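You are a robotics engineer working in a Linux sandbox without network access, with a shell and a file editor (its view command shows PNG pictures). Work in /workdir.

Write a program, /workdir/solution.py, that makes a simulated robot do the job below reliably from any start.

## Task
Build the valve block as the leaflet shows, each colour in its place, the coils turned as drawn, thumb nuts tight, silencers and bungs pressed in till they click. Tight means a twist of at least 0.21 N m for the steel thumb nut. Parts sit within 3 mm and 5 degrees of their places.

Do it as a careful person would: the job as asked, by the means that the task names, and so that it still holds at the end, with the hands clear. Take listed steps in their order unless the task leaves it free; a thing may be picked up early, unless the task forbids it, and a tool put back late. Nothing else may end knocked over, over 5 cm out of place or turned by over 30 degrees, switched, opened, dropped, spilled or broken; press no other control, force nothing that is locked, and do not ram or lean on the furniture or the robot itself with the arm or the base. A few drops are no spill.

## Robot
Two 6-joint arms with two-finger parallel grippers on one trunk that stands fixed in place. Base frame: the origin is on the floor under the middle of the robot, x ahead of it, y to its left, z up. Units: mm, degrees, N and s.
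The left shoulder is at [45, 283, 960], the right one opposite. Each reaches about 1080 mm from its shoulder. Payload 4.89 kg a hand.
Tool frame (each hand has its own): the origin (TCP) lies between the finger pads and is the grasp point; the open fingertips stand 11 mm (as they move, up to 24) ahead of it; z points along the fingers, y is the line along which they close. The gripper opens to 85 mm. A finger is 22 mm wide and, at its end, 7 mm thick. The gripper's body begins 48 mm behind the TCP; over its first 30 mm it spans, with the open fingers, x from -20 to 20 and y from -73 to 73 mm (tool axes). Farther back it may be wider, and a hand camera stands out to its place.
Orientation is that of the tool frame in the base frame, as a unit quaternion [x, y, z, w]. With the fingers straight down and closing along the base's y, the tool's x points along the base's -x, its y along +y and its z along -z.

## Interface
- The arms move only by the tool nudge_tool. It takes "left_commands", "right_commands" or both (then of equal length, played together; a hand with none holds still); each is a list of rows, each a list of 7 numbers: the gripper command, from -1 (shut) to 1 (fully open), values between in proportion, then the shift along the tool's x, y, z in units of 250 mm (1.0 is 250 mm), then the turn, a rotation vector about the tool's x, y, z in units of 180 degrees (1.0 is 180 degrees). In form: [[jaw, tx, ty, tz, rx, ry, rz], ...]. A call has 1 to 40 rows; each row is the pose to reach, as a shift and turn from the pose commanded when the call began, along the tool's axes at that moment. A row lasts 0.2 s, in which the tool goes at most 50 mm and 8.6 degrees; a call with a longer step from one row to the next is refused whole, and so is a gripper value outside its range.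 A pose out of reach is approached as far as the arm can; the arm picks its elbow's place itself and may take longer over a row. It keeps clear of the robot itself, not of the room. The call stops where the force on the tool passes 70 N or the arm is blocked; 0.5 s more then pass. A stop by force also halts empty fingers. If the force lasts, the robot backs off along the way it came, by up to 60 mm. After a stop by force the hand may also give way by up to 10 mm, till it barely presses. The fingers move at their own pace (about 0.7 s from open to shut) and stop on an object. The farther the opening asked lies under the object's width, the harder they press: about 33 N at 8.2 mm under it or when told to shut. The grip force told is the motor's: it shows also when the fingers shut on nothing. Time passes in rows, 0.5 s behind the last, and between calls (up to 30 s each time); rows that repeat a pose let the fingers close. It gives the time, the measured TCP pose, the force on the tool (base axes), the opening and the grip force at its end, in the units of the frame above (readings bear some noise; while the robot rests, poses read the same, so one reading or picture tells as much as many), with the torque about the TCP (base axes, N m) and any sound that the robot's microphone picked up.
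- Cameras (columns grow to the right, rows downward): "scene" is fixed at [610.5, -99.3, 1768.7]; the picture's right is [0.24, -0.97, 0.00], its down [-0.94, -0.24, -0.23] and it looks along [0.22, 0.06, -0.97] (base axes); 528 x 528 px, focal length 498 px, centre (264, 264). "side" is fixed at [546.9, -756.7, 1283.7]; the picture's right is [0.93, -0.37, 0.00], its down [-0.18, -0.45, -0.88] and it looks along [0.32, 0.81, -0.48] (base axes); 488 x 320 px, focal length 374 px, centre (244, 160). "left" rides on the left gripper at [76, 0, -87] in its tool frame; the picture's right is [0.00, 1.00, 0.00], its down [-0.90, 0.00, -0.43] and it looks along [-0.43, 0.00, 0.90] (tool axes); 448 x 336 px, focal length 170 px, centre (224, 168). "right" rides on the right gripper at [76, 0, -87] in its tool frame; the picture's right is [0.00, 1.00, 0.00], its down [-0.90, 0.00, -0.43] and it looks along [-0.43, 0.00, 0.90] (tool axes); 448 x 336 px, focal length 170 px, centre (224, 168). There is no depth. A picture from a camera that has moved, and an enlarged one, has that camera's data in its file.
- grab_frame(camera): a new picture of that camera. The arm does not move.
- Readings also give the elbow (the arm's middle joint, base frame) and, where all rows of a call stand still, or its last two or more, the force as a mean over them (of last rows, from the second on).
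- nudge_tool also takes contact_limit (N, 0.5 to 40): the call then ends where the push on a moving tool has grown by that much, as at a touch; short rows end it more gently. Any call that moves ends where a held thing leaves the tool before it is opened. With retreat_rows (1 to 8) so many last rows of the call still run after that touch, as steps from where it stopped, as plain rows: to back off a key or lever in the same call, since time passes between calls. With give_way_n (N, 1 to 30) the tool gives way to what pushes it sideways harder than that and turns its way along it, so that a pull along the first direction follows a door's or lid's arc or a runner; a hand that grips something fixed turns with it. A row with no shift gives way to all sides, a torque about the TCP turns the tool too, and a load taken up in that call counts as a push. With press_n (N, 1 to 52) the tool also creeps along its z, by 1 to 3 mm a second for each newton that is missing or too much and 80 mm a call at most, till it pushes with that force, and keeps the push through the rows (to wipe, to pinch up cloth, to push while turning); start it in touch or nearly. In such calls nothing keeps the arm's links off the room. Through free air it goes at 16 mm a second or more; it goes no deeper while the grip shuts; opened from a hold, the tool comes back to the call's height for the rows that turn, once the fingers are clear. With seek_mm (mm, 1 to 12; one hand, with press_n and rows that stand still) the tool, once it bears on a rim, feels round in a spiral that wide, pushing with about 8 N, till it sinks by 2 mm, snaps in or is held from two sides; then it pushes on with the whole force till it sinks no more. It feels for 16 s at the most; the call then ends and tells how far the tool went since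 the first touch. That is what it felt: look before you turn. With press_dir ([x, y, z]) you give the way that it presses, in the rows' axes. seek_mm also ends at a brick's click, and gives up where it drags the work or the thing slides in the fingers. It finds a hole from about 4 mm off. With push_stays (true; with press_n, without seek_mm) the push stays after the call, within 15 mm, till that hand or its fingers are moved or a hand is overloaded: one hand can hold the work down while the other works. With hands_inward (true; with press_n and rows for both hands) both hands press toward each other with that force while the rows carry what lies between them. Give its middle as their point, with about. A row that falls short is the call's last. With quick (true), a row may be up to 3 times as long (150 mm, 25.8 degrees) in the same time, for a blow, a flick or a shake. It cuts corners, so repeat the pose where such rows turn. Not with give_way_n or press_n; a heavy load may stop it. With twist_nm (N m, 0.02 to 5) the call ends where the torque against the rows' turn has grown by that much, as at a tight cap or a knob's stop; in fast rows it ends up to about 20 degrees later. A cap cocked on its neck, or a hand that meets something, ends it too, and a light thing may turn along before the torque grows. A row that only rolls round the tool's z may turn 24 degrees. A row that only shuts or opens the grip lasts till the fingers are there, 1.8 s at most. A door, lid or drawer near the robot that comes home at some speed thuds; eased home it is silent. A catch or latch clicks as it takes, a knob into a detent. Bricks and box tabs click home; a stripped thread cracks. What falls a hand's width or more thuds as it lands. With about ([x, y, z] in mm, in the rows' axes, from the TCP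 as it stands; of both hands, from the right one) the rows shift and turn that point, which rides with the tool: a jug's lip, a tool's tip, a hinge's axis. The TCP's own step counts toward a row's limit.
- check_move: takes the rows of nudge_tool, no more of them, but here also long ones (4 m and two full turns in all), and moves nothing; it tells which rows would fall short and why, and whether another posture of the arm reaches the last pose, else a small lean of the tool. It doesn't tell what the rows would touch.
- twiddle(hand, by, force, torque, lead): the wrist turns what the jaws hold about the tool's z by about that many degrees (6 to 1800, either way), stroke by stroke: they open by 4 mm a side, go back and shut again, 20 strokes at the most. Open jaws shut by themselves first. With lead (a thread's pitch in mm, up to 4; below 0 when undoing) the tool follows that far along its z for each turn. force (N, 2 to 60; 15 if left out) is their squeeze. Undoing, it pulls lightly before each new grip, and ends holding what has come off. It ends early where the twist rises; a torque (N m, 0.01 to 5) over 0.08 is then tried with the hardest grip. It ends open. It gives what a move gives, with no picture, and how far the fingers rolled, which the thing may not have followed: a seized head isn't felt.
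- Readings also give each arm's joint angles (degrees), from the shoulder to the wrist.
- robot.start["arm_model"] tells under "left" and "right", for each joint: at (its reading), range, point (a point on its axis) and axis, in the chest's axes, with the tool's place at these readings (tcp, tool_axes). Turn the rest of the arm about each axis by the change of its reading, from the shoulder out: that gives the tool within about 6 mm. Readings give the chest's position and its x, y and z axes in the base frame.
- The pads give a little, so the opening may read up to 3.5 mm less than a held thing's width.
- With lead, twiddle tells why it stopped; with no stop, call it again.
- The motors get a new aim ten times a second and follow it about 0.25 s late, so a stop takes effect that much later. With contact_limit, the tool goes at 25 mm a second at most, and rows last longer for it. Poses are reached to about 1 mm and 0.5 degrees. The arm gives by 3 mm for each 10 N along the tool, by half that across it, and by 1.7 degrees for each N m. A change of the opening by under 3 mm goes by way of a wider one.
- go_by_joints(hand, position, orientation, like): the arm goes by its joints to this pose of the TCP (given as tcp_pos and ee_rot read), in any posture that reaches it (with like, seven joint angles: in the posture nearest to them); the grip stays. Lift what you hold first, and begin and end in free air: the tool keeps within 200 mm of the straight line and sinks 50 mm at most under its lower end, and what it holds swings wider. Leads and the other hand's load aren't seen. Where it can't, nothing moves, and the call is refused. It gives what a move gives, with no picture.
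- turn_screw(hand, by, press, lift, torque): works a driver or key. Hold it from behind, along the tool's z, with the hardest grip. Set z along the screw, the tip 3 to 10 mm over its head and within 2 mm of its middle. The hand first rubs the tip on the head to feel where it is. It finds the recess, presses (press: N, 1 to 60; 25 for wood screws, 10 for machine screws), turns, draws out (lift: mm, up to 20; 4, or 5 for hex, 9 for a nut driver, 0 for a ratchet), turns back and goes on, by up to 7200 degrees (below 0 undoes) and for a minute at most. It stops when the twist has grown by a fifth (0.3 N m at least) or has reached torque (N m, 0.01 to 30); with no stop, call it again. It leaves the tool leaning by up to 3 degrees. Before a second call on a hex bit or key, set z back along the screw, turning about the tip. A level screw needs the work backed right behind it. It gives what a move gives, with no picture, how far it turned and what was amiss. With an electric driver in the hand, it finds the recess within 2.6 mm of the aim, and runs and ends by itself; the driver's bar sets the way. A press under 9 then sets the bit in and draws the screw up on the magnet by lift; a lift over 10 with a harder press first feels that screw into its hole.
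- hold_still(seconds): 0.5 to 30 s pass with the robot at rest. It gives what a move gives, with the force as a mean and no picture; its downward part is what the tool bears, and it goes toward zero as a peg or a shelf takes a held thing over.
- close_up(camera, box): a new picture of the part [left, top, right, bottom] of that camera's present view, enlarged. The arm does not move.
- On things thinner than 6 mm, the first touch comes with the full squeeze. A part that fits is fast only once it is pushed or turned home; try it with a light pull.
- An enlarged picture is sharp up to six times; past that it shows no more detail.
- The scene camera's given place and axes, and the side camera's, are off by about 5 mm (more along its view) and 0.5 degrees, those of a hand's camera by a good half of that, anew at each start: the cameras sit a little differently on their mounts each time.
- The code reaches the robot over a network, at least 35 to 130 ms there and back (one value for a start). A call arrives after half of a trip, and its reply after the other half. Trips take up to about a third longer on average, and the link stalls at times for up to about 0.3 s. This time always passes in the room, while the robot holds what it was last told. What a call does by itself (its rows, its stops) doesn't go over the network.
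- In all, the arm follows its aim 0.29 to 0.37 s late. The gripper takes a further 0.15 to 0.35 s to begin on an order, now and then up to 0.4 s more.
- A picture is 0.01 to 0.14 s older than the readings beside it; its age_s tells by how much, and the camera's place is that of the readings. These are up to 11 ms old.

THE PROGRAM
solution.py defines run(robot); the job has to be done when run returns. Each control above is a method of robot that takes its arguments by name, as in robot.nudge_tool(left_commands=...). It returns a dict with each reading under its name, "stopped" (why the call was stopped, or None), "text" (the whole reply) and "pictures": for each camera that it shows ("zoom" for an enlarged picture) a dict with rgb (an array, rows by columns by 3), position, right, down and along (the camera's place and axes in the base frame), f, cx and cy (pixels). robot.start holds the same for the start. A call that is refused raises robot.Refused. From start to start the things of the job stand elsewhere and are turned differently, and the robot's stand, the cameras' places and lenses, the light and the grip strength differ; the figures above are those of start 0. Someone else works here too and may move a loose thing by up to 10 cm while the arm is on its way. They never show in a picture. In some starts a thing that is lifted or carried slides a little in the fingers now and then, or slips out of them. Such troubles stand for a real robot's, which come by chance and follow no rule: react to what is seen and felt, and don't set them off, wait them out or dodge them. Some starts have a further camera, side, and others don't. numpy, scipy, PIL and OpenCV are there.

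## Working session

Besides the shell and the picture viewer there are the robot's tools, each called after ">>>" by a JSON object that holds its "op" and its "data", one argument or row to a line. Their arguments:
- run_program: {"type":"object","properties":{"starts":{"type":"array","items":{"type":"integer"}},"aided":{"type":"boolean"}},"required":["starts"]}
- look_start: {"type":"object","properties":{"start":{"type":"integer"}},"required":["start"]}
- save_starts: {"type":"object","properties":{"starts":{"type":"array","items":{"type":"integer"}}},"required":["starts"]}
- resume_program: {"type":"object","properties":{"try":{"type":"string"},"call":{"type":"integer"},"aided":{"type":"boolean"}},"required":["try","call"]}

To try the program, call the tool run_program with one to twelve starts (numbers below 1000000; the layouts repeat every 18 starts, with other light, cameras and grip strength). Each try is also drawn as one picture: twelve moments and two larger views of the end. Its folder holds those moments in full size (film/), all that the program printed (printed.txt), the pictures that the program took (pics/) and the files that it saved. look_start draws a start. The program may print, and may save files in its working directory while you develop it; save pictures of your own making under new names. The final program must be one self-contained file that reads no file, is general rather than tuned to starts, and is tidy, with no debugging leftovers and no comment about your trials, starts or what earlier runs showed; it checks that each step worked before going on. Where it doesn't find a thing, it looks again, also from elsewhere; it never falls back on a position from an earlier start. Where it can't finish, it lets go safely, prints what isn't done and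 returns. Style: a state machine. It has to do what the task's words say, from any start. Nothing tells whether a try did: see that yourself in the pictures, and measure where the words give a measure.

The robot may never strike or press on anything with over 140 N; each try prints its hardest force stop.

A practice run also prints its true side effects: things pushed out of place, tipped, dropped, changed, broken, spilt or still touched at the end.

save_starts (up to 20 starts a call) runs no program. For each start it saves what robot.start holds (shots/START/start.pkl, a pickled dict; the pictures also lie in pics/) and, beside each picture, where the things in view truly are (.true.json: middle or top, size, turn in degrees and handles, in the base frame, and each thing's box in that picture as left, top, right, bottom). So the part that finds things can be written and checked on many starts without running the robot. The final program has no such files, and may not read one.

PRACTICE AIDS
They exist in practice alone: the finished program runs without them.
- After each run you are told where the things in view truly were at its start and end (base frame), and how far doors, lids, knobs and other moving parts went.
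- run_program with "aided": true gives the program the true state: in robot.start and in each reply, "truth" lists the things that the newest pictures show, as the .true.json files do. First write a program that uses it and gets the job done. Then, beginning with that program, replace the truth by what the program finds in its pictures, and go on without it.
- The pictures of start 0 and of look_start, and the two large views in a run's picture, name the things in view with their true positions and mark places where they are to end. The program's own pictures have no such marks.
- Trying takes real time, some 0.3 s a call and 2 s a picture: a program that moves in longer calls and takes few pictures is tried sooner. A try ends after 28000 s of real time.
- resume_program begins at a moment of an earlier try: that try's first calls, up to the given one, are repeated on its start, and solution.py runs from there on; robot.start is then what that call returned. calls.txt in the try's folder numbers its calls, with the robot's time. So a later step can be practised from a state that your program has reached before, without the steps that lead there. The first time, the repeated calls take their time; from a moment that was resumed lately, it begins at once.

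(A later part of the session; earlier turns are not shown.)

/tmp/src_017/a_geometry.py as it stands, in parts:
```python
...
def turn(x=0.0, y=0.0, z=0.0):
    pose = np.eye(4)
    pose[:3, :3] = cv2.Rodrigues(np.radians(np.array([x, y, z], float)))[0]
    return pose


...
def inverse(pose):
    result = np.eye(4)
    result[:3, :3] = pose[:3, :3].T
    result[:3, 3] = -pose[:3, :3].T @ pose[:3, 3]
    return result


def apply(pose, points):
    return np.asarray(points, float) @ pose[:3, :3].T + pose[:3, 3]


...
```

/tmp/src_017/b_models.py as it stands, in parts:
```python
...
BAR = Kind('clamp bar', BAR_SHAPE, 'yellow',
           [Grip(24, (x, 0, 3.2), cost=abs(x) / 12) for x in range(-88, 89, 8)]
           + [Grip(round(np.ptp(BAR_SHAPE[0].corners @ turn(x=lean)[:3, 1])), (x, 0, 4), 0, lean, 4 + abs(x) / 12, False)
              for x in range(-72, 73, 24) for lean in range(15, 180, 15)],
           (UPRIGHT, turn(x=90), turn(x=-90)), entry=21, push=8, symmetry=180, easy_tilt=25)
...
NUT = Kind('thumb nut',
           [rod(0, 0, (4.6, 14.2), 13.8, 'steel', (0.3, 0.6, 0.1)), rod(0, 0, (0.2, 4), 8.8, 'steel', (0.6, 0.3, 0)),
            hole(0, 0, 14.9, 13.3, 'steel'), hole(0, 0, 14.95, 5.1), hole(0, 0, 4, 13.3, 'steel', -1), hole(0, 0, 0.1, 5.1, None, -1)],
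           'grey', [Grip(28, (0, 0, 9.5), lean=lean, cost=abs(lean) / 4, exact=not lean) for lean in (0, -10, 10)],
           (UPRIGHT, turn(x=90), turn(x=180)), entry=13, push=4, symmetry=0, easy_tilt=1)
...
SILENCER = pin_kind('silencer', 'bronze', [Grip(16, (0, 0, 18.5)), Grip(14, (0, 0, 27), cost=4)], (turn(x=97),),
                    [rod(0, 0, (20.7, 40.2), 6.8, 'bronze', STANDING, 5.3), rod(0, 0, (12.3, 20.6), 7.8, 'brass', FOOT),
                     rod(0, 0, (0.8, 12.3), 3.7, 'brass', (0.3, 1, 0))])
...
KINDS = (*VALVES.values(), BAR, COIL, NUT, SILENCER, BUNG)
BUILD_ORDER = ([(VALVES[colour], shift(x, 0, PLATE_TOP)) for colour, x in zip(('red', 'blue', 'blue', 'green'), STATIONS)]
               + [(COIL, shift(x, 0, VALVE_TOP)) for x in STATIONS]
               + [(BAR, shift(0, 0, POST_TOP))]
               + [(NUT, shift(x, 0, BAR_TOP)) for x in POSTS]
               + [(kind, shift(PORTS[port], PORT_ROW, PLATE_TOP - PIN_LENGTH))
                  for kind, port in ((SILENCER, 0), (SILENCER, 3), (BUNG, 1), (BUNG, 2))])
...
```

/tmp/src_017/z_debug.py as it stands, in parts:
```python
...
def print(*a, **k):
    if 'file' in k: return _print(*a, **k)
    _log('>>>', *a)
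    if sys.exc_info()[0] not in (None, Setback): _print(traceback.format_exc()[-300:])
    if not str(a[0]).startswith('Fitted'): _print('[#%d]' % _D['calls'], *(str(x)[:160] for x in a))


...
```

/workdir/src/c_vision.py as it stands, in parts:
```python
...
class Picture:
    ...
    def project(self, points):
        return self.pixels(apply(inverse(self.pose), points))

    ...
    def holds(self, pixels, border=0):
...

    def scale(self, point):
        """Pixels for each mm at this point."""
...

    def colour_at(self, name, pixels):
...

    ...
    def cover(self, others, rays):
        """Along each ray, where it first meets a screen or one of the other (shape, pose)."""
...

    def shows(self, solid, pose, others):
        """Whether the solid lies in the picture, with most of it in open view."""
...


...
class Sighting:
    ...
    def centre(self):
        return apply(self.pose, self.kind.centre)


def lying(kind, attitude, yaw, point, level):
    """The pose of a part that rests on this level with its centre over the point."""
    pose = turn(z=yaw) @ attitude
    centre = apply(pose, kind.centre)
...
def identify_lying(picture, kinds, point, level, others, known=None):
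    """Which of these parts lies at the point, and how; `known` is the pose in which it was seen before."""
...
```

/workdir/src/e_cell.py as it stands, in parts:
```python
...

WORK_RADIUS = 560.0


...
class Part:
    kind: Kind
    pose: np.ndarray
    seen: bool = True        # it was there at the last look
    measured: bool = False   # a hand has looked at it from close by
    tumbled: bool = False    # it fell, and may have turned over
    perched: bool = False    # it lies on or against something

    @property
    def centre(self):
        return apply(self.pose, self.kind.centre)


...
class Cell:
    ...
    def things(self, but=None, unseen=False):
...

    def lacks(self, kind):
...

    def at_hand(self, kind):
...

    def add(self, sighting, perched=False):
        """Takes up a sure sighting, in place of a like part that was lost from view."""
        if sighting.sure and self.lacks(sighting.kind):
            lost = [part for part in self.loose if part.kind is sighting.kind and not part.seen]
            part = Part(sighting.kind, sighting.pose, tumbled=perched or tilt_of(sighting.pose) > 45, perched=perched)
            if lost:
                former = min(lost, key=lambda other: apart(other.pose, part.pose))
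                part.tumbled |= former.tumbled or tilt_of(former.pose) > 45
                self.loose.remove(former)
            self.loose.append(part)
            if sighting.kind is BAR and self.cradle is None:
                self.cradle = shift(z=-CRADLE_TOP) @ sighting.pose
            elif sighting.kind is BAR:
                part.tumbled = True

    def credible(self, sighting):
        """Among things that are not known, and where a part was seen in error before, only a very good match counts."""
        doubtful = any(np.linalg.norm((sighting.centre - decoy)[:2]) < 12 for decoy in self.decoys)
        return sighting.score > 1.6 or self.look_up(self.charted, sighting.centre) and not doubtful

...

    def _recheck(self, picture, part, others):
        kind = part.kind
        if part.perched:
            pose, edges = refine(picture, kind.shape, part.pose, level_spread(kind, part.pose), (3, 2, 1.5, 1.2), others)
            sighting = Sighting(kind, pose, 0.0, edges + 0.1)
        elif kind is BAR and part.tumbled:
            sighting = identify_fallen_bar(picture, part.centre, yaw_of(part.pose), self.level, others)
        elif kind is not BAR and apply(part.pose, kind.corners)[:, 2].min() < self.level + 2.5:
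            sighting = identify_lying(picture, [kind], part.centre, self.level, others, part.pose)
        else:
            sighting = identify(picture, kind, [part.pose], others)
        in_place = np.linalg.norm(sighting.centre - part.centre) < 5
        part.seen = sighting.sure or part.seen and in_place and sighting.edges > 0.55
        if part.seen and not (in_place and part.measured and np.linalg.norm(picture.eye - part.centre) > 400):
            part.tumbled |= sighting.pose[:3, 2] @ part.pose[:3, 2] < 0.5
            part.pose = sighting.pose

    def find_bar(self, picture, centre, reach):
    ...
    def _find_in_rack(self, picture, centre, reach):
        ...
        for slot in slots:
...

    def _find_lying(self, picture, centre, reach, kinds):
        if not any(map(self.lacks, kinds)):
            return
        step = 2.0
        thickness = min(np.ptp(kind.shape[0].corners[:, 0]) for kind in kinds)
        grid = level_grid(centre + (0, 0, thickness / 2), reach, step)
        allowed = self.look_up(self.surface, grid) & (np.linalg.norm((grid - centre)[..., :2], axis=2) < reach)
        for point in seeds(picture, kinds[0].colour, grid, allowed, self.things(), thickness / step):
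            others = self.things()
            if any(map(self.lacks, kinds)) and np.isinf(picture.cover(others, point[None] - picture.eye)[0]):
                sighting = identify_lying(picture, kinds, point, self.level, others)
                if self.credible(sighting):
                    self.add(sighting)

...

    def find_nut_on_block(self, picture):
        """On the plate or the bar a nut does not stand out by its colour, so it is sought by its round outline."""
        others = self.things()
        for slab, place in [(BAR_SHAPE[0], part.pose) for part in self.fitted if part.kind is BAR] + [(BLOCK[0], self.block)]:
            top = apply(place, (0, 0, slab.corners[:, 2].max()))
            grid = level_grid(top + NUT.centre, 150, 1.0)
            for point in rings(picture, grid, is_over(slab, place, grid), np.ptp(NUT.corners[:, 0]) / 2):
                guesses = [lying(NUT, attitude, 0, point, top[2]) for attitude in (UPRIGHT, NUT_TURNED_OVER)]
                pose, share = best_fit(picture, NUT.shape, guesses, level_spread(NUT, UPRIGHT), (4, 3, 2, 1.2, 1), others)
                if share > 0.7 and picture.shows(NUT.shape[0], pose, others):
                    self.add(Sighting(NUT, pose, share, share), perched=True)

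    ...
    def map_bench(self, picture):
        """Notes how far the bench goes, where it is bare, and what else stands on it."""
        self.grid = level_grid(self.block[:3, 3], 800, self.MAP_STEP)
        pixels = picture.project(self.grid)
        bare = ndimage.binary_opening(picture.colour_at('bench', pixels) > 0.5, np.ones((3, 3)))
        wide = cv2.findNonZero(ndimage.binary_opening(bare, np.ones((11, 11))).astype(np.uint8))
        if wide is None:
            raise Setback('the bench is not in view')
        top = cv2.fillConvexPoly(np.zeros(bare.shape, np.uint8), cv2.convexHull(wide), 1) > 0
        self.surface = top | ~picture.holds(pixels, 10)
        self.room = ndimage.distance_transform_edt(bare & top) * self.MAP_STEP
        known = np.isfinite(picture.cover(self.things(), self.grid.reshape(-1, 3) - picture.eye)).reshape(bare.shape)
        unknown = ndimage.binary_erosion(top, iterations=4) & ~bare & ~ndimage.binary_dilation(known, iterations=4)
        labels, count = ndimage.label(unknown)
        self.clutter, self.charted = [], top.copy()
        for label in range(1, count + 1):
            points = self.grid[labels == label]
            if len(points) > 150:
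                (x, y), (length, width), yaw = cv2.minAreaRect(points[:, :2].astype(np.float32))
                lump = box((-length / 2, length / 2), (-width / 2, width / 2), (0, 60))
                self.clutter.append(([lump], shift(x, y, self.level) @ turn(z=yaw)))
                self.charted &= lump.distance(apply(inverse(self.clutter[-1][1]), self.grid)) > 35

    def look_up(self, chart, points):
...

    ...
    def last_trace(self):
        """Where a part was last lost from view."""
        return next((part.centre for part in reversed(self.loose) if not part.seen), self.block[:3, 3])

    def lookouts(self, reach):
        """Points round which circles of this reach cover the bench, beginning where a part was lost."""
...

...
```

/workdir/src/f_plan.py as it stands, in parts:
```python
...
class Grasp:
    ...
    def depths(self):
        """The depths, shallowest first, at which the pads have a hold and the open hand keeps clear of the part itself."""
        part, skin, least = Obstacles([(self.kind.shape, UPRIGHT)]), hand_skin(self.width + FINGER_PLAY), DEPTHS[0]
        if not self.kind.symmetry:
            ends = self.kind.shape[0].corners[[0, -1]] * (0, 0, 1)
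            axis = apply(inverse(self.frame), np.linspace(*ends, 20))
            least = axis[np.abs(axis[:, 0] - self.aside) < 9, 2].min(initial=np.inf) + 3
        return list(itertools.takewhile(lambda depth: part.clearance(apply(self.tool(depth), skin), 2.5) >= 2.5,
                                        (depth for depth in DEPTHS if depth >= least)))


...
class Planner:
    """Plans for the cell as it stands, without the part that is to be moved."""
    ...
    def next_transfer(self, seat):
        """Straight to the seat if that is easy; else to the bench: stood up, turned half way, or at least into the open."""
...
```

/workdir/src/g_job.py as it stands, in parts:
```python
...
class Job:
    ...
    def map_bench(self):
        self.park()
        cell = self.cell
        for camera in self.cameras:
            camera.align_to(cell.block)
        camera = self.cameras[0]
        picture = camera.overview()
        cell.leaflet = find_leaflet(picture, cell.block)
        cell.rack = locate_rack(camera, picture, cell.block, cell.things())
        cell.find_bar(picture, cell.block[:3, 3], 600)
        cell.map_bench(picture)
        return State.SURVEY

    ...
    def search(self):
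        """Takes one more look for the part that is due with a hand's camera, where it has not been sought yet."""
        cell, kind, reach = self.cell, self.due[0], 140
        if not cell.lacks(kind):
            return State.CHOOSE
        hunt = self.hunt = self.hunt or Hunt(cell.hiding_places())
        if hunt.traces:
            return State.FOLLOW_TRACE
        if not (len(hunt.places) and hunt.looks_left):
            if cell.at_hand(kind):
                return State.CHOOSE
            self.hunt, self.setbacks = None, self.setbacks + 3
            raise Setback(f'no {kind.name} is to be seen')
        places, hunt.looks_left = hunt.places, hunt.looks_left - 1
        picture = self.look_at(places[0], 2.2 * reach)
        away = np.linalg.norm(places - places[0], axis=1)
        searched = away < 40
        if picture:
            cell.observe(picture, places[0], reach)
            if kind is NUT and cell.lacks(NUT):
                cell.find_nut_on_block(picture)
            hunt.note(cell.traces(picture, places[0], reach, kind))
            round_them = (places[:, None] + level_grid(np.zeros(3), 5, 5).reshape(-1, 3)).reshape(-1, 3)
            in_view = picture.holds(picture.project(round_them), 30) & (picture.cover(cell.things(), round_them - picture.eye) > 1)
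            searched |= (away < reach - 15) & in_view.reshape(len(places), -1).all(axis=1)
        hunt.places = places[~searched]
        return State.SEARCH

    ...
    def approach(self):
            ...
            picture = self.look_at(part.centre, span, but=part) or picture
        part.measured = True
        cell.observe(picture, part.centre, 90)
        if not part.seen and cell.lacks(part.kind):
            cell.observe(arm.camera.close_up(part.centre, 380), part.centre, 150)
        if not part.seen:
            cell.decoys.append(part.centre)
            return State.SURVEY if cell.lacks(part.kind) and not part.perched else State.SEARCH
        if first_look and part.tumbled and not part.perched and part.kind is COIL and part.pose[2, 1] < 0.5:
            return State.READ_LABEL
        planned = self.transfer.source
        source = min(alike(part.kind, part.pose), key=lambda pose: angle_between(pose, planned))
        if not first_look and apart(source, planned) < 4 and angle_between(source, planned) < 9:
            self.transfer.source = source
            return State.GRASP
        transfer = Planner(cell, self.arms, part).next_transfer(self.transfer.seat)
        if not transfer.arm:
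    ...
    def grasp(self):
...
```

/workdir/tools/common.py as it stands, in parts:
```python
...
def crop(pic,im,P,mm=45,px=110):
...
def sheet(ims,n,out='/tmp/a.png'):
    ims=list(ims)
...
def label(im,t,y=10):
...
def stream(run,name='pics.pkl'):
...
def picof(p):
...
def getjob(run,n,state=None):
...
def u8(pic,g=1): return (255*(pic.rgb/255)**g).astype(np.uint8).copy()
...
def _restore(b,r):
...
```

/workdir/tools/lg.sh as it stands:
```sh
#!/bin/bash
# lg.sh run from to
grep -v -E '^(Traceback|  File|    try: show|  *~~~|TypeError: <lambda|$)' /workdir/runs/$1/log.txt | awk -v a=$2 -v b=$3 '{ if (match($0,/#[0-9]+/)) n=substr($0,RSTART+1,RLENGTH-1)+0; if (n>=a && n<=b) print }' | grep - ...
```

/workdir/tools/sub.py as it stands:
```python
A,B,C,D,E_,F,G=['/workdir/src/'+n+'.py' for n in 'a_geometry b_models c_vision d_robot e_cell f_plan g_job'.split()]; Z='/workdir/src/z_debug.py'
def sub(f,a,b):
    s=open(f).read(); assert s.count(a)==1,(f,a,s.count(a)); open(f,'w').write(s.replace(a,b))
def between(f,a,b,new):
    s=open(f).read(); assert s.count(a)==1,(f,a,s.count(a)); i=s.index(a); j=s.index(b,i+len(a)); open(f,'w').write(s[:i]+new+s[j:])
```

>>> {"op": "run_program", "data": {
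  "starts": [107,115,116,118],
  "aided": true
}}

```text
start 107: the program ran to its end; ended at 1430 s after 508 calls; force stops 0; side effects: none; picture: runs/021_start107/film.png
truly, at the start (base frame, mm): red air valve middle [403.0, -28.0, 774.0], turned 50.0 degrees; solenoid coil middle [763.0, -436.0, 753.0], turned 144.0 degrees; blue air valve middle [769.0, -126.0, 774.0], turned -14.0 degrees; solenoid coil middle [841.0, -547.0, 753.0], turned 139.0 degrees; blue air valve middle [600.0, -334.0, 774.0], turned -157.0 degrees; solenoid coil middle [1083.0, -510.0, 753.0], turned -29.0 degrees; green air valve middle [757.0, 75.0, 774.0], turned 22.0 degrees; solenoid coil middle [940.0, -443.0, 753.0], turned 143.0 degrees; yellow clamp bar middle [978.0, -351.0, 758.0], turned -45.0 degrees; steel thumb nut middle [906.0, -184.0, 747.0], turned -32.0 degrees; steel thumb nut middle [889.0, -413.0, 747.0], turned -66.0 degrees; bronze silencer middle [590.0, 51.0, 764.0], turned -45.0 degrees; bronze silencer middle [622.0, 18.0, 764.0], turned -45.0 degrees; orange port bung middle [655.0, -14.0, 758.0], turned -45.0 degrees; orange port bung middle [687.0, -47.0, 758.0], turned -45.0 degrees
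truly, at the end (base frame, mm): red air valve middle [682.0, -211.0, 804.0], turned -44.0 degrees; solenoid coil middle [763.0, -436.0, 753.0], turned 144.0 degrees; blue air valve middle [714.0, -243.0, 804.0], turned -45.0 degrees; solenoid coil middle [841.0, -547.0, 753.0], turned 139.0 degrees; blue air valve middle [600.0, -335.0, 774.0], turned -157.0 degrees; solenoid coil middle [1083.0, -510.0, 753.0], turned -29.0 degrees; green air valve middle [757.0, 75.0, 774.0], turned 22.0 degrees; solenoid coil middle [940.0, -443.0, 753.0], turned 143.0 degrees; yellow clamp bar middle [736.0, -255.0, 830.0], turned -45.0 degrees; steel thumb nut middle [660.0, -180.0, 842.0], turned -123.0 degrees; steel thumb nut middle [810.0, -330.0, 842.0], turned 56.0 degrees; bronze silencer middle [611.0, -187.0, 749.0], turned 132.0 degrees; bronze silencer middle [638.0, -242.0, 779.0], turned 75.0 degrees; orange port bung middle [711.0, -315.0, 772.0], turned -72.0 degrees; orange port bung middle [675.0, -279.0, 772.0], turned -60.0 degrees; valve block leaflet middle [1001.0, -45.0, 873.0], turned -43.0 degrees
[#116] CARRY: the right arm stopped short: stopped in row 13 (right hand): the held thing left the tool; the commanded pose is now the measured one
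[#181] CHOOSE: no hand can get at the silencer
[#184] CHOOSE: no hand can get at the silencer
[#184] CHOOSE: no hand can get at the silencer
[#184] CHOOSE: no hand can get at the silencer
[#184] SKIP silencer
[#198] DROP bung [-64. 173.   7.] t90 from [-83. 164.  67.]
[#299] DROP nut [ 16. 134.   7.] t180 from [-57.  70. 145.]
[#348] CARRY: the right arm stopped short: stopped in row 9 (right hand): the held thing left the tool; the commanded pose is now the measured one
[#416] DROP nut [211.   8.   7.] t180 from [ 74. -15. 153.]
[#472] CARRY: the right arm stopped short: stopped in row 10 (right hand): the held thing left the tool; the commanded pose is now the measured one
[#508] fitted 9 t 1429.8 real 2147

start 115: the program ran to its end; ended at 1647 s after 777 calls; force stops 0; side effects: none; picture: runs/021_start115/film.png
truly, at the start (base frame, mm): red air valve middle [669.0, 342.0, 774.0], turned 178.0 degrees; solenoid coil middle [1042.0, 71.0, 753.0], turned -12.0 degrees; blue air valve middle [794.0, 7.0, 774.0], turned 143.0 degrees; solenoid coil middle [747.0, 359.0, 753.0], turned -162.0 degrees; blue air valve middle [814.0, 296.0, 774.0], turned -163.0 degrees; solenoid coil middle [751.0, 283.0, 753.0], turned -90.0 degrees; green air valve middle [691.0, 84.0, 774.0], turned -91.0 degrees; solenoid coil middle [893.0, 348.0, 753.0], turned 127.0 degrees; yellow clamp bar middle [990.0, 293.0, 758.0], turned 0.0 degrees; steel thumb nut middle [1067.0, 353.0, 747.0], turned -43.0 degrees; steel thumb nut middle [881.0, 71.0, 747.0], turned 2.0 degrees; bronze silencer middle [431.0, 303.0, 764.0], turned 0.0 degrees; bronze silencer middle [477.0, 303.0, 764.0], turned 0.0 degrees; orange port bung middle [523.0, 303.0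, 758.0], turned 0.0 degrees; orange port bung middle [569.0, 303.0, 758.0], turned 0.0 degrees; valve block leaflet middle [749.0, 511.0, 873.0], turned 0.0 degrees
truly, at the end (base frame, mm): red air valve middle [681.0, 183.0, 804.0], turned 0.0 degrees; solenoid coil middle [1042.0, 71.0, 753.0], turned -12.0 degrees; blue air valve middle [727.0, 183.0, 804.0], turned 0.0 degrees; solenoid coil middle [747.0, 359.0, 753.0], turned -162.0 degrees; blue air valve middle [814.0, 296.0, 774.0], turned -163.0 degrees; solenoid coil middle [751.0, 283.0, 753.0], turned -90.0 degrees; green air valve middle [691.0, 84.0, 774.0], turned -91.0 degrees; solenoid coil middle [893.0, 348.0, 753.0], turned 127.0 degrees; yellow clamp bar middle [751.0, 190.0, 830.0], turned 0.0 degrees; steel thumb nut middle [812.0, 137.0, 781.0], turned -74.0 degrees; steel thumb nut middle [677.0, 148.0, 802.0], turned -52.0 degrees; bronze silencer middle [672.0, 129.0, 779.0], turned 60.0 degrees; bronze silencer middle [829.0, 130.0, 779.0], turned 30.0 degrees; orange port bung middle [724.0, 130.0, 772.0], turned -30.0 degrees; orange port bung middle [776.0, 129.0, 773.0], turned 136.0 degrees; valve block leaflet middle [749.0, 511.0, 873.0], turned 0.0 degrees
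[#210] DROP silencer [-119.  121.    8.] t97 from [-161.  123.   96.]
[#278] DROP bung [-115.  110.    7.] t90 from [-116.  134.   75.]
[#373] DROP nut [-73. -43.  62.] t38 from [-73. -36. 156.]
[#589] SEARCH: no thumb nut is to be seen
[#589] SKIP thumb nut
[#629] DROP nut [ 62. -54.  41.] t38 [-73. -43.  62.] t38 from [ 58. -51. 157.]
[#777] fitted 8 t 1646.7 real 2402

start 116: the program ran to its end; ended at 1537 s after 716 calls; force stops 0; side effects: none; picture: runs/021_start116/film.png
truly, at the start (base frame, mm): red air valve middle [844.0, 320.0, 774.0], turned 136.0 degrees; solenoid coil middle [1002.0, -25.0, 753.0], turned 2.0 degrees; blue air valve middle [693.0, -170.0, 774.0], turned 102.0 degrees; solenoid coil middle [658.0, -362.0, 753.0], turned -112.0 degrees; blue air valve middle [710.0, -93.0, 774.0], turned 106.0 degrees; solenoid coil middle [761.0, -247.0, 753.0], turned -59.0 degrees; green air valve middle [721.0, 185.0, 774.0], turned -54.0 degrees; solenoid coil middle [837.0, -446.0, 753.0], turned 36.0 degrees; yellow clamp bar middle [943.0, -340.0, 758.0], turned -90.0 degrees; steel thumb nut middle [646.0, -292.0, 747.0], turned 82.0 degrees; steel thumb nut middle [763.0, -322.0, 747.0], turned 21.0 degrees; bronze silencer middle [953.0, 219.0, 764.0], turned -90.0 degrees; bronze silencer middle [953.0, 173.0, 764.0], turned -90.0 degrees; orange port bung middle [953.0, 127.0, 758.0], turned -90.0 degrees; orange port bung middle [953.0, 81.0, 758.0], turned -90.0 degrees
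truly, at the end (base frame, mm): red air valve middle [833.0, -31.0, 804.0], turned -89.0 degrees; solenoid coil middle [1002.0, -25.0, 753.0], turned 2.0 degrees; blue air valve middle [693.0, -170.0, 774.0], turned 102.0 degrees; solenoid coil middle [658.0, -362.0, 753.0], turned -112.0 degrees; blue air valve middle [833.0, -77.0, 804.0], turned -89.0 degrees; solenoid coil middle [761.0, -247.0, 753.0], turned -59.0 degrees; green air valve middle [721.0, 181.0, 774.0], turned -54.0 degrees; solenoid coil middle [837.0, -446.0, 753.0], turned 36.0 degrees; yellow clamp bar middle [840.0, -100.0, 830.0], turned 90.0 degrees; steel thumb nut middle [840.0, 6.0, 842.0], turned 114.0 degrees; steel thumb nut middle [793.0, -51.0, 777.0], turned 116.0 degrees; bronze silencer middle [780.0, -178.0, 779.0], turned 8.0 degrees; bronze silencer middle [780.0, -22.0, 779.0], turned -75.0 degrees; orange port bung middle [780.0, -74.0, 772.0], turned -60.0 degrees; orange port bung middle [780.0, -126.0, 772.0], turned 67.0 degrees
[#181] DROP silencer [-215.  -18.    8.] t97 from [-249.    8.   65.]
[#239] DROP bung [-104.   76.    7.] t90 from [-183.   28.   90.]
[#258] PUT_DOWN: the bung has turned too far in the fingers
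[#301] GRASP: the bung is not in the fingers
[#380] DROP nut [-48. -47.  37.] t0 from [-51. -31. 153.]
[#613] GRASP: the hand touched something on its way down to the thumb nut
[#716] fitted 8 t 1458.8 real 2463

start 118: the program ran to its end; ended at 1716 s after 731 calls; force stops 0; side effects: none; picture: runs/021_start118/film.png
truly, at the start (base frame, mm): red air valve middle [551.0, 155.0, 774.0], turned 122.0 degrees; solenoid coil middle [904.0, -485.0, 753.0], turned -124.0 degrees; blue air valve middle [626.0, -90.0, 774.0], turned 74.0 degrees; solenoid coil middle [755.0, -402.0, 753.0], turned -90.0 degrees; blue air valve middle [561.0, -12.0, 774.0], turned -93.0 degrees; solenoid coil middle [1046.0, -392.0, 753.0], turned -104.0 degrees; green air valve middle [856.0, -76.0, 774.0], turned 22.0 degrees; solenoid coil middle [736.0, -289.0, 753.0], turned 37.0 degrees; yellow clamp bar middle [1049.0, -281.0, 758.0], turned -45.0 degrees; steel thumb nut middle [946.0, -106.0, 747.0], turned -54.0 degrees; steel thumb nut middle [956.0, -541.0, 747.0], turned -65.0 degrees; bronze silencer middle [660.0, 122.0, 764.0], turned -45.0 degrees; bronze silencer middle [693.0, 89.0, 764.0], turned -45.0 degrees; orange port bung middle [725.0, 57.0, 758.0], turned -45.0 degrees; orange port bung middle [758.0, 24.0, 758.0], turned -45.0 degrees
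truly, at the end (base frame, mm): red air valve middle [752.0, -140.0, 804.0], turned -45.0 degrees; solenoid coil middle [904.0, -485.0, 753.0], turned -124.0 degrees; blue air valve middle [785.0, -172.0, 804.0], turned -45.0 degrees; solenoid coil middle [755.0, -402.0, 753.0], turned -90.0 degrees; blue air valve middle [561.0, -12.0, 774.0], turned -93.0 degrees; solenoid coil middle [1046.0, -392.0, 753.0], turned -104.0 degrees; green air valve middle [856.0, -76.0, 774.0], turned 22.0 degrees; solenoid coil middle [736.0, -289.0, 753.0], turned 37.0 degrees; yellow clamp bar middle [807.0, -184.0, 830.0], turned -45.0 degrees; steel thumb nut middle [731.0, -109.0, 842.0], turned -46.0 degrees; steel thumb nut middle [497.0, -87.0, 754.0], turned -15.0 degrees; bronze silencer middle [819.0, -282.0, 779.0], turned -48.0 degrees; bronze silencer middle [708.0, -171.0, 779.0], turned -89.0 degrees; orange port bung middle [782.0, -245.0, 772.0], turned -100.0 degrees; orange port bung middle [745.0, -208.0, 772.0], turned -105.0 degrees
[#182] DROP silencer [-209.   27.    8.] t97 from [-239.    8.   65.]
[#253] DROP bung [-256.   46.    7.] t90 from [-223.   90.   85.]
[#358] DROP nut [-89. -10. 102.] t0 from [-93.  -7. 156.]
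[#396] GRASP: the thumb nut is not in the fingers
[#731] fitted 8 t 1596.8 real 2629
```

```bash
cd /workdir; tools/lg.sh 021_start107 108 184 150 | grep -E "==|>>>|see sil|perch|gripped|#11[0-6]" | uniq | cut -c1-150 | head -40; echo; tools/lg.sh 021_start118 358 400 170 | grep -v "nudge"; cat > /tmp/v.py <<'EOF'
exec(open('/workdir/tools/common.py').read())
ims=[]
for run,ns,P in (('021_start107',range(117,184),(611,-187,749)),('021_start118',range(380,397),None),('021_start116',range(384,470),(793,-51,777))):
  k=0
  for p in stream(run):
    if p['n'] in ns and k<4:
        j,pic=picof(p); W=np.array(P) if P else apply(j.cell.block,(-89,-10,102))
        if pic.holds(pic.project(W[None]),20)[0] and (p['cam'] in('left','right') or k<1 or '107' in run): k+=1; ims.append(label(crop(pic,u8(pic,.8),W,50,230),str(p['n'])))
  ims+=[ims[0]*0]*(4-k)
sheet(ims,4)
EOF
python /tmp/v.py
```

```text
== GRASP #109 t184 real 265 silencer right w16 tilt 0/0 cost 0.3 [588.8 50.3 743.9] [ 637.1 -242.4 757.9] [-0. 0. 39.]
 #110 nudge r 3 t186 [588.8,50.6,839.5] F [0.0,0.2,0.4] w 24.9 
 #111 nudge r 16 t190 [589.5,50.9,783.7] F [0.5,-0.1,-0.3] w 24.9 CL 
 #112 nudge r 1 t192 [589.4,50.9,783.7] F [0.0,0.1,-0.5] w 15.9 
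 #113 pic right
 gripped [ 0.4 1. -0. 0. 0. 0. ] share 0.94
== CARRY #113 t192 real 273
 #114 nudge r 5 t195 [590.2,50.5,826.4] F [0.0,-0.1,-0.1] w 15.9 
 #115 nudge r 20 t200 [525.8,-152.6,805.6] F [-0.1,-0.1,0.0] w 15.9 
 #116 nudge r 13 t203 [633.8,-240.0,866.4] F [-0.1,0.6,-0.1] w 0.0 ['stopped in row 13 (right hand): the held thing left the tool; the commanded pose 
>>> CARRY: the right arm stopped short: stopped in row 13 (right hand): the held thing left the tool; the commanded pose is now the measured one
== RECOVER #116 t203 real 287
== SURVEY #118 t206 real 291
 see silencer [ 617. -180.2 746.6] 136.2 tilt 97 0.99 0.71 True
== CHOOSE #122 t213 real 299
== APPROACH #122 t213 real 317 silencer right w16 tilt 0/0 cost 2.1 [620.8 18.4 743.9] [ 637.1 -242.4 757.9] [-0. 0. 39.]
== GRASP #126 t239 real 335 silencer right w16 tilt 0/0 cost 0.3 [621.6 17.7 743.9] [ 637.1 -242.4 757.9] [-0. 0. 39.]
 gripped [-0.2 1.2 -0. 0. 0. 0. ] share 0.96
== CARRY #130 t246 real 343
== INSERT #135 t259 real 358
== CLICK_IN #138 t262 real 362
== PUSH_IN #139 t263 real 363
== CHECK_SEAT #149 t277 real 376
>>> Fitted: silencer
== CHOOSE #152 t280 real 380
== APPROACH #152 t280 real 390 bung right w14 tilt 0/0 cost 1.5 [687.2 -47.1 743.9] [ 673.7 -279.2 757.9] [-0. 0. 39.5]
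== GRASP #157 t299 real 405 bung right w14 tilt 0/0 cost 0.0 [686.2 -47.2 743.9] [ 673.7 -279.2 757.9] [-0. 0. 39.5]
 gripped [0.1 0.3 0. 0. 0. 0. ] share 0.86
== CARRY #161 t306 real 411
== INSERT #165 t314 real 423
== CLICK_IN #169 t319 real 429
== PUSH_IN #170 t321 real 431
== CHECK_SEAT #178 t333 real 444
>>> Fitted: bung
== CHOOSE #181 t336 real 446
>>> CHOOSE: no hand can get at the silencer
== RECOVER #181 t336 real 458
== SURVEY #181 t336 real 458
== CHOOSE #184 t354 real 472
>>> CHOOSE: no hand can get at the silencer

 #358 pic scene
>>> DROP nut [-89. -10. 102.] t0 from [-93. -7. 156.]
== RECOVER #358 t635 real 817
 #359 hold_ r 0 t637 [735.1,-123.1,895.7] F [0.1,0.6,-0.8] w 0.0 
== SURVEY #360 t638 real 822
 #363 pic scene
 see green valve [855.9 -75. 755.2] 22.1 tilt 0 0.95 0.85 True
 see coil [ 739.8 -293.3 753.1] 37.1 tilt 0 0.79 0.86 True
 #364 pic scene
 see blue valve [560.2 -10.1 755.2] -93.4 tilt 0 0.94 0.96 True
 #365 pic scene
 see green valve [855.9 -75. 755.2] 22.1 tilt 0 0.95 0.88 True
 see thumb nut [ 946.4 -104.3 749.5] 0.0 tilt 0 0.93 0.79 True
 #366 pic scene
 see coil [ 739.6 -293.1 753.1] 37.0 tilt 0 0.96 0.83 True
 see coil [ 749.7 -402.3 753.1] -91.0 tilt 0 0.98 0.84 True
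 #367 pic scene
 #368 pic scene
 #369 pic scene
 see coil [ 899.3 -481. 753.1] -124.0 tilt 0 0.97 0.96 True
 see coil [1040.2 -388.8 753.1] -103.5 tilt 0 0.98 0.88 True
 #370 pic scene
 see blue valve [560.1 -10.1 755.2] -93.5 tilt 0 0.94 0.95 True
 #371 pic scene
 #372 pic scene
 #373 pic scene
 see thumb nut [ 247.4 -305.4 749.5] 0.0 tilt 0 0.61 0.41 False
 see coil [ 183.1 -229.3 753.1] 139.2 tilt 90 0.67 0.32 False
 #374 pic scene
 #375 pic scene
 #376 pic scene
 #377 pic scene
 see coil [ 899.2 -480.9 753.1] -123.8 tilt 0 0.97 0.96 True
 see thumb nut [1131.2 -549.9 749.5] 0.0 tilt 0 0.79 0.55 False
 #378 pic scene
 see coil [ 278.9 -326.3 753.1] -179.3 tilt 90 0.56 0.39 False
 see coil [ 187. -236.1 753.1] 133.9 tilt 90 0.67 0.29 False
 #379 pic scene
 #380 pic scene
 see thumb nut [1385.1 -401.8 749.5] 0.0 tilt 0 0.82 0.48 False
 #381 pic scene
 #382 pic scene
 see coil [479.8 363.1 766.7] 134.1 tilt 90 0.60 0.37 False
 #383 pic scene
 #384 pic scene
 see thumb nut [1130.9 -550.1 749.5] 0.0 tilt 0 0.80 0.55 False
 #385 pic side
 see coil [ 740. -293.6 753.1] 35.6 tilt 0 0.96 0.73 True
 #386 pic side
 see blue valve [559.9 -10. 755.2] -92.9 tilt 0 0.95 0.76 True
 #387 pic side
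 see thumb nut [ 943.2 -122.8 754.2] -1.8 tilt 90 0.88 0.63 True
 #388 pic side
 see coil [ 740.3 -293.9 753.1] 35.4 tilt 0 0.95 0.80 True
 see coil [ 750.5 -402.7 753.1] -88.6 tilt 0 0.80 0.86 True
 #389 pic side
 see thumb nut [714.8 103.5 754.2] -59.6 tilt 90 0.79 0.87 True
== CHOOSE #389 t643 real 1013
== APPROACH #389 t643 real 1016 thumb nut right w28 tilt 38/52 cost 11.4 [ 943.5 -113.4 754.2] [ 545.8 -143.2 740.1] [18.1 0. 23.4]
 #393 pic right
 truth [946.0,-106.0,747.0] -54.0 0 [740.0,755.0]
 see thumb nut [ 945.7 -113.3 754.2] -4.2 tilt 90 0.99 0.53 True
== GRASP #393 t727 real 1031 thumb nut right w28 tilt 38/52 cost 9.3 [ 946.4 -104. 754.2] [ 545.8 -143.2 740.1] [18.1 0. 23.4]
>>> GRASP: the thumb nut is not in the fingers
== RECOVER #396 t736 real 1041
== SURVEY #397 t738 real 1043
```

View /tmp/a.png

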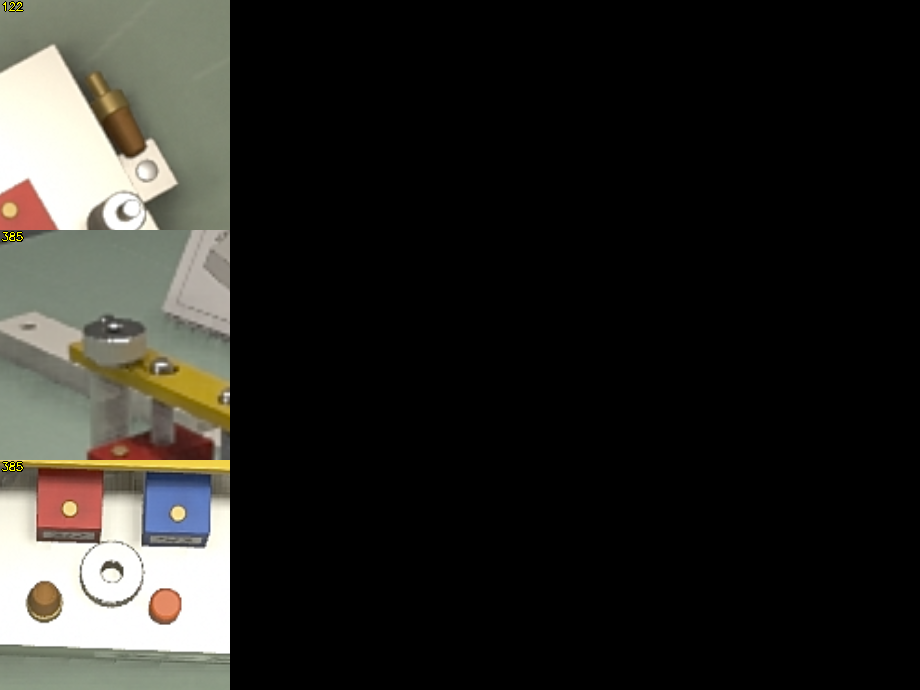

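```bash
cd /workdir; for r in 118 116; do tools/lg.sh 021_start$r 397 760 130 | grep -E "== (APPR|GRASP|SEARCH|SURVEY|FOLLOW)|>>>|see thumb.*True" | sed -e 's/ t[0-9]* real [0-9]*//' | awk '{k=$2; if (k==p && (k=="SEARCH")) next; p=k; print}' | cut -c1-110 | head -42; echo; done
```

```text
== SURVEY #397
 see thumb nut [946.1 -96.8 749.5] 0.0 tilt 0 0.94 0.83 True
== APPROACH #401 thumb nut right w28 tilt 15/15 cost 6.9 [946.1 -96.8 740.1] [ 635.8 -218.2 740.1] [-4.6 0. 26
 see thumb nut [945.4 -97.9 749.5] 0.0 tilt 0 0.86 0.84 True
== GRASP #405 thumb nut right w28 tilt 15/15 cost 6.9 [945.4 -97.9 740.1] [ 635.8 -218.2 740.1] [-4.6 0. 26.7]
== APPROACH #418 thumb nut right w28 tilt 0/0 cost 1.5 [ 635.6 -216.8 740.1] [ 730.9 -108.3 834.2] [-0. 0. 26.
 see thumb nut [ 634.9 -216.5 749.5] 75.0 tilt 0 0.92 0.82 True
== GRASP #423 thumb nut right w28 tilt 0/0 cost 0.0 [ 634.9 -216.5 740.1] [ 730.9 -108.3 834.2] [-0. 0. 26.3]
>>> Fitted: thumb nut
== APPROACH #464 thumb nut right w28 tilt 0/0 cost 12.8 [722.9 108.3 754.2] [698.3 -32.3 754.2] [12.8 1.4 1.6]
== SURVEY #469
 see thumb nut [1131.7 -549.6 749.5] 0.0 tilt 0 0.80 0.59 True
 see thumb nut [1143.9 -623.5 754.2] -164.2 tilt 90 0.78 0.67 True
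 see thumb nut [1189.1 -623.4 754.2] 168.9 tilt 90 0.65 0.73 True
== SEARCH #519
== FOLLOW_TRACE #525
== SEARCH #533
== FOLLOW_TRACE #533
== SEARCH #542
== FOLLOW_TRACE #542
== SEARCH #550
== FOLLOW_TRACE #553
== SEARCH #560
== FOLLOW_TRACE #560
== SEARCH #569
== FOLLOW_TRACE #569
== SEARCH #575
== FOLLOW_TRACE #578
== SEARCH #586
== FOLLOW_TRACE #586
== SEARCH #596
== FOLLOW_TRACE #596
== SEARCH #604
== FOLLOW_TRACE #613
== SEARCH #623
== APPROACH #638 thumb nut left w28 tilt 10/10 cost 14.1 [ 725.9 -189.4 784.9] [ 545.8 -143.2 755.2] [ 0. -4.3
== GRASP #642 thumb nut left w28 tilt 10/10 cost 12.6 [ 725.8 -189.3 784.9] [ 545.8 -143.2 755.2] [ 0. -4.3 -1
== APPROACH #654 thumb nut right w28 tilt 45/45 cost 22.1 [ 547.4 -143.7 751.8] [498.4 -92.3 754.2] [-11.2 0. 
 see thumb nut [ 547.9 -141.6 742.4] 89.9 tilt 180 0.91 0.87 True
== GRASP #663 thumb nut right w28 tilt 45/45 cost 20.3 [ 547.9 -141.6 751.8] [498.4 -92.3 754.2] [-11.2 0. -13
== APPROACH #676 thumb nut left w28 tilt 37/52 cost 9.6 [498.4 -92.8 754. ] [ 530.8 -173.2 740.1] [18.1 0. 23.
== SURVEY #684

 see thumb nut [ 646.5 -290.5 749.8] 0.0 tilt 0 0.91 0.75 True
== GRASP #399 thumb nut right w28 tilt 0/0 cost 0.5 [ 646.5 -290.5 740.4] [839.8 7.2 834.4] [-0. 0. 26.3]
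>>> Fitted: thumb nut
== APPROACH #422 thumb nut right w28 tilt 30/60 cost 20.1 [ 810.5 -593. 755.4] [694.9 -22. 754.4] [ 12.4 0. -1
== SURVEY #427
== SEARCH #472
 see thumb nut [ 808.3 -590.8 749.8] 0.0 tilt 0 0.73 0.66 True
== SEARCH #475
== APPROACH #475 thumb nut right w28 tilt 0/0 cost 1.5 [ 808.3 -590.8 740.4] [ 839.5 -204.8 834.4] [-0. 0. 26.
 see thumb nut [ 804.3 -589. 754.4] -179.0 tilt 90 0.68 0.68 True
== APPROACH #480 thumb nut right w28 tilt 45/45 cost 9.3 [ 804.5 -598.4 754.4] [699.7 -13.8 740.4] [-15.4 0. 2
 see thumb nut [ 810.4 -586.9 754.4] 177.6 tilt 90 0.71 0.68 True
== SURVEY #486
 see thumb nut [ 810.5 -592.9 746. ] 0.0 tilt 180 0.82 0.71 True
== SEARCH #531
== FOLLOW_TRACE #531
== SEARCH #538
 see thumb nut [ 816.6 -588.8 749.8] 0.0 tilt 0 0.77 0.66 True
== SEARCH #541
== APPROACH #541 thumb nut right w28 tilt 0/0 cost 1.5 [ 816.6 -588.8 740.4] [ 839.5 -204.8 834.4] [-0. 0. 26.
== SURVEY #546
 see thumb nut [ 810.7 -592.9 746. ] 0.0 tilt 180 0.79 0.73 True
== SEARCH #589
== FOLLOW_TRACE #592
== SEARCH #598
== FOLLOW_TRACE #601
== SEARCH #607
== APPROACH #607 thumb nut right w28 tilt 2/15 cost 4.7 [ 806.1 -590.1 740.2] [699.7 -13.8 740.4] [-4.6 0. 26.
== GRASP #611 thumb nut right w28 tilt 2/15 cost 3.2 [ 805.3 -590.7 740.2] [699.7 -13.8 740.4] [-4.6 0. 26.7]
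>>> GRASP: the hand touched something on its way down to the thumb nut
== SURVEY #614
 see thumb nut [ 810.5 -591. 749.8] 0.0 tilt 0 0.72 0.68 True
== SEARCH #659
 see thumb nut [ 766.9 -553.2 754.4] 92.4 tilt 90 0.80 0.78 True
== SEARCH #662
== APPROACH #662 thumb nut right w28 tilt 38/52 cost 11.6 [ 757.5 -553.6 754.4] [699.7 -13.8 740.4] [18.1 0. 2
== SURVEY #668
 see thumb nut [ 810.7 -593. 746. ] 0.0 tilt 180 0.77 0.74 True
== SEARCH #716
>>> fitted 8 t 1458.8 real 2463
```

```bash
cd /workdir; cat > /tmp/v.py <<'EOF'
exec(open('/workdir/tools/common.py').read())
ims=[]
for run in ('021_start116','017_start85','017_start88','021_start118','021_start115','021_start107'):
  ps=[p for p in itertools.islice(stream(run),30) if p['state']=='MAP_BENCH' and p['cam']=='scene' and p['f']<600]
  j0,pic=picof(ps[0]); j=[_restore(b,None) for s,c,b in itertools.islice(stream(run,'states.pkl'),4)][3]; c=j.cell
  if len(sys.argv)>1: c.map_bench(pic)
  px=pic.project(c.grid).astype(np.float32); im=cv2.remap(u8(pic),px[...,0],px[...,1],cv2.INTER_LINEAR)
  im[c.charted&~ndimage.binary_erosion(c.charted)]=(255,0,255)
  ims.append(label(im.copy(),run))
sheet(ims,3)
EOF
python /tmp/v.py
```

```text
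Traceback (most recent call last):
  File "/tmp/v.py", line 5, in <module>
    j0,pic=picof(ps[0]); j=[_restore(b,None) for s,c,b in itertools.islice(stream(run,'states.pkl'),4)][3]; c=j.cell
                 ~~^^^
IndexError: list index out of range
```

View /tmp/a.png

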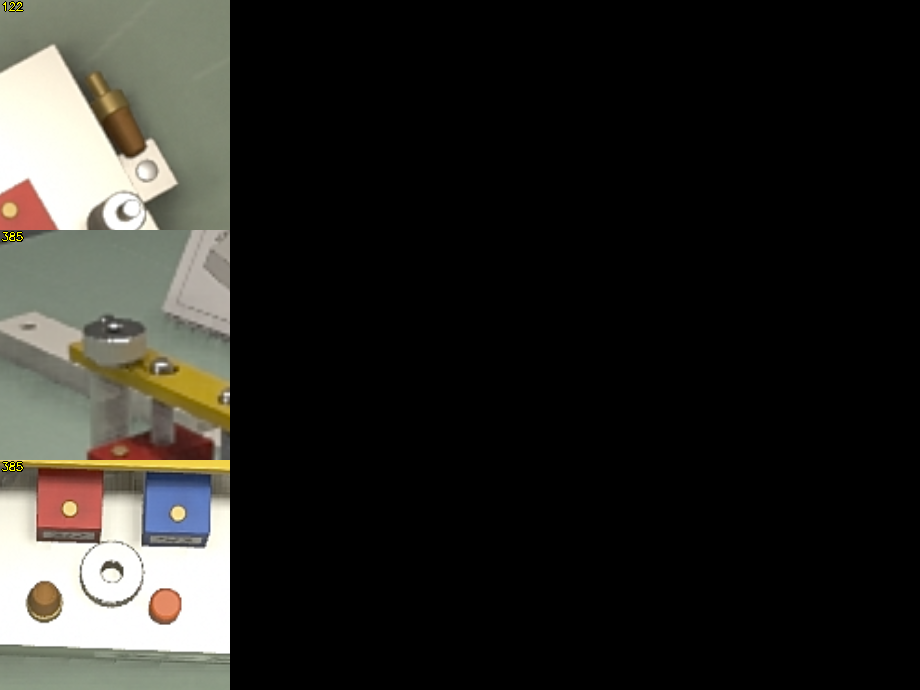

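```bash
cd /workdir; sed -i "s/ and p\['f'\]<600\]/]; ps.sort(key=lambda p:p['f'])/" /tmp/v.py; python /tmp/v.py && echo ok
```

```text
ok
```

View /tmp/a.png

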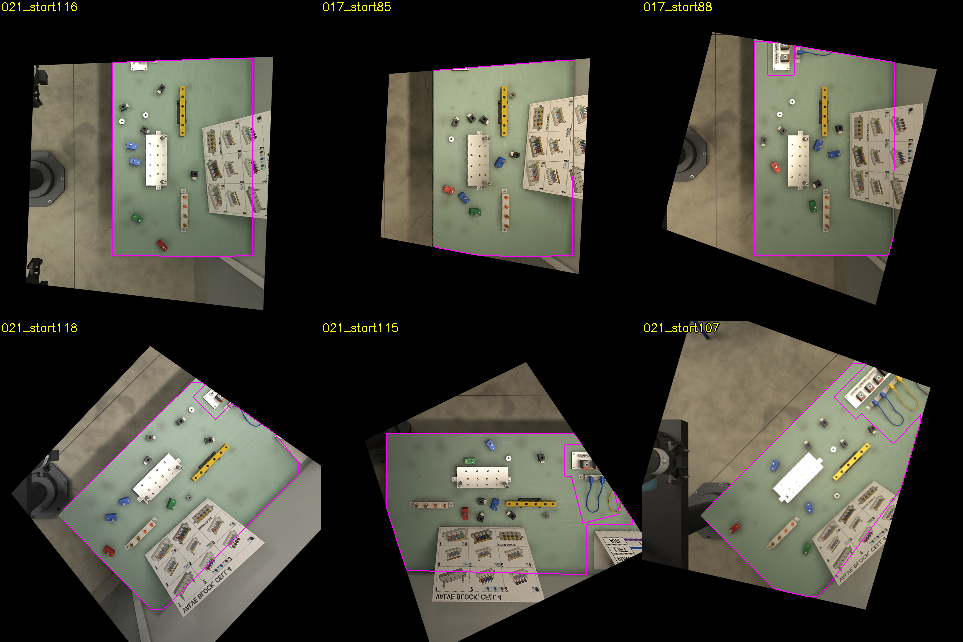

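```bash
cd /workdir; cat > /tmp/e4.py <<'EOF'
exec(open('/workdir/tools/sub.py').read())
between(E_,"    def credible(self, sighting):","    def _recheck(self",'''    def credible(self, picture, sighting):
        """Among things that are not known, a part must match well and have bare bench all round it.

        Where one was seen in error before, it must also be seen from close by.
        """
        if any(np.linalg.norm((sighting.centre - decoy)[:2]) < 15 for decoy in self.decoys):
            if np.linalg.norm(picture.eye - sighting.centre) > CLOSE_BY:
                return False
        elif self.look_up(self.charted, sighting.centre):
            return True
        round_it = np.array([apply(turn(z=yaw), (sighting.kind.radius + 8, 0, 0)) for yaw in range(0, 360, 10)]) + sighting.centre
        bare = picture.colour_at('bench', picture.project(round_it[None]))[0] > 0.3
        return sighting.score > 1.5 and np.mean(bare | np.isfinite(picture.cover(self.things(), round_it - picture.eye))) > 0.85

    def observe(self, picture, centre, reach):
        """Checks the known parts round this point, and looks there for those that are lacking."""
        for part in self.loose:
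            others = self.things(but=part)
            if np.linalg.norm((part.centre - centre)[:2]) < reach and picture.shows(part.kind.shape[0], part.pose, others):
                self._recheck(picture, part, others)
        self.seek(picture, centre, reach)

    def seek(self, picture, centre, reach):
        centre = np.r_[centre[:2], self.level]
        self.find_bar(picture, centre, reach)
        self._find_in_rack(picture, centre, reach)
        if self.lacks(NUT) and any(part.kind is NUT and part.tumbled for part in self.loose):
            self._find_nut_on_block(picture)
        for colour in dict.fromkeys(kind.colour for kind in KINDS if kind is not BAR):
            self._find_lying(picture, centre, reach, [kind for kind in KINDS if kind.colour == colour])

''')
sub(E_,"WORK_RADIUS = 560.0\n","WORK_RADIUS, CLOSE_BY = 560.0, 400.0\n")
sub(E_,"np.linalg.norm(picture.eye - part.centre) > 400","np.linalg.norm(picture.eye - part.centre) > CLOSE_BY")
sub(E_,"if self.credible(sighting):","if self.credible(picture, sighting):")
sub(E_,"def find_nut_on_block","def _find_nut_on_block")
sub(G,"""            if kind is NUT and cell.lacks(NUT):
                cell.find_nut_on_block(picture)
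""","")
sub(E_,"""others, part.pose)
        else:
""","""others, part.pose)
            if sighting.score < 1.65 and np.linalg.norm(sighting.centre - part.centre) > 4:
                again = identify_lying(picture, [kind], sighting.centre, self.level, others)
                sighting = again if again.score > sighting.score + 0.05 else sighting
        else:
""")
sub(E_,"self.clutter, self.charted = [], top.copy()","self.clutter, self.charted = [], top & picture.holds(pixels, 40)")
sub(E_,"    perched: bool = False    # it lies on or against something\n","    perched: bool = False    # it lies on or against something\n    lost_at: np.ndarray = None   # where it went out of sight, till a close look has found it again\n")
sub(E_,"                self.loose.remove(former)\n","                part.lost_at = former.last_trace\n                self.loose.remove(former)\n")
sub(E_,"""        return apply(self.pose, self.kind.centre)
""","""        return apply(self.pose, self.kind.centre)

    @property
    def last_trace(self):
        return self.centre if self.lost_at is None else self.lost_at
""")
sub(E_,"next((part.centre for part in reversed","next((part.last_trace for part in reversed")
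sub(G,"""        if first_look and part.tumbled and not""","""        part.lost_at = None
        if first_look and part.tumbled and not""")
sub(G,"""        for camera in self.cameras:
            for point in cell.lookouts(reach):
                if any(map(cell.lacks, KINDS)):
                    cell.observe(camera""","""        for camera, examine in zip(self.cameras, (cell.observe, cell.seek)):
            for point in cell.lookouts(reach):
                if any(map(cell.lacks, KINDS)):
                    examine(camera""")
sub(F,"        if not self.kind.symmetry:\n            ends","        if not self.kind.symmetry and abs(self.frame[2, 1]) < 0.9:\n            ends")
EOF
python /tmp/e4.py; grep -n -A8 "def colour_at" src/c_vision.py; cat > /tmp/w.py <<'EOF'
exec(open('/workdir/tools/common.py').read())
j=getjob('021_start107',181,'CHOOSE'); c=j.cell
p=c.at_hand(SILENCER)[0]; print(apply(inverse(c.block),p.centre))
t=Planner(c,j.arms,p).next_transfer(c.block@BUILD_ORDER[12][1]); print(t.cost,t.arm and (t.grasp.width,t.grasp.aside))
# credibility of the false and true nuts
for run,n0,n1 in (('021_start116',380,716),('021_start118',358,520)):
  for p in stream(run):
    if not n0<=p['n']<=n1: continue
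    j,pic=picof(p); c=j.cell; c.charted[:]=False
    for P in ((810,-590),(767,-553),(646,-290)) if '116' in run else ((1131,-549),(1144,-623),(946,-104)):
        W=np.r_[P,748.]
        if pic.holds(pic.project(W[None]),40)[0] and pic.scale(W)>.9 and p['n']%3==0:
            s=identify_lying(pic,[NUT],W,c.level,[t for t in c.things() if t[0] is not NUT.shape])
            c.loose=[q for q in c.loose if q.kind is not NUT]; sc=s.score; s.edges=2
            if sc>1.3: print(p['n'],p['cam'],P,'%.2f'%sc,c.credible(pic,s),end=' | ')
EOF
python /tmp/w.py
```

```text
109:    def colour_at(self, name, pixels):
110-        pixels = np.clip(pixels, -9, 9999).astype(np.float32)
111-        return cv2.remap(self.colours[name], pixels[..., 0], pixels[..., 1], cv2.INTER_LINEAR)
112-
113-    def trace(self, shape, pose, rays):
114-        return cast(shape, apply(inverse(pose), self.eye), rays @ pose[:3, :3])
115-
116-    def cover(self, others, rays):
117-        """Along each ray, where it first meets a screen or one of the other (shape, pose)."""
[-136.24  -30.5     6.64]
34.21560206219229 (40, 8)
390 scene (646, -290) 1.73 True | 399 right (646, -290) 1.67 True | 363 scene (946, -104) 1.65 True | 384 scene (1131, -549) 1.33 False | 393 right (946, -104) 1.64 True | 405 right (946, -104) 1.70 True | 
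```

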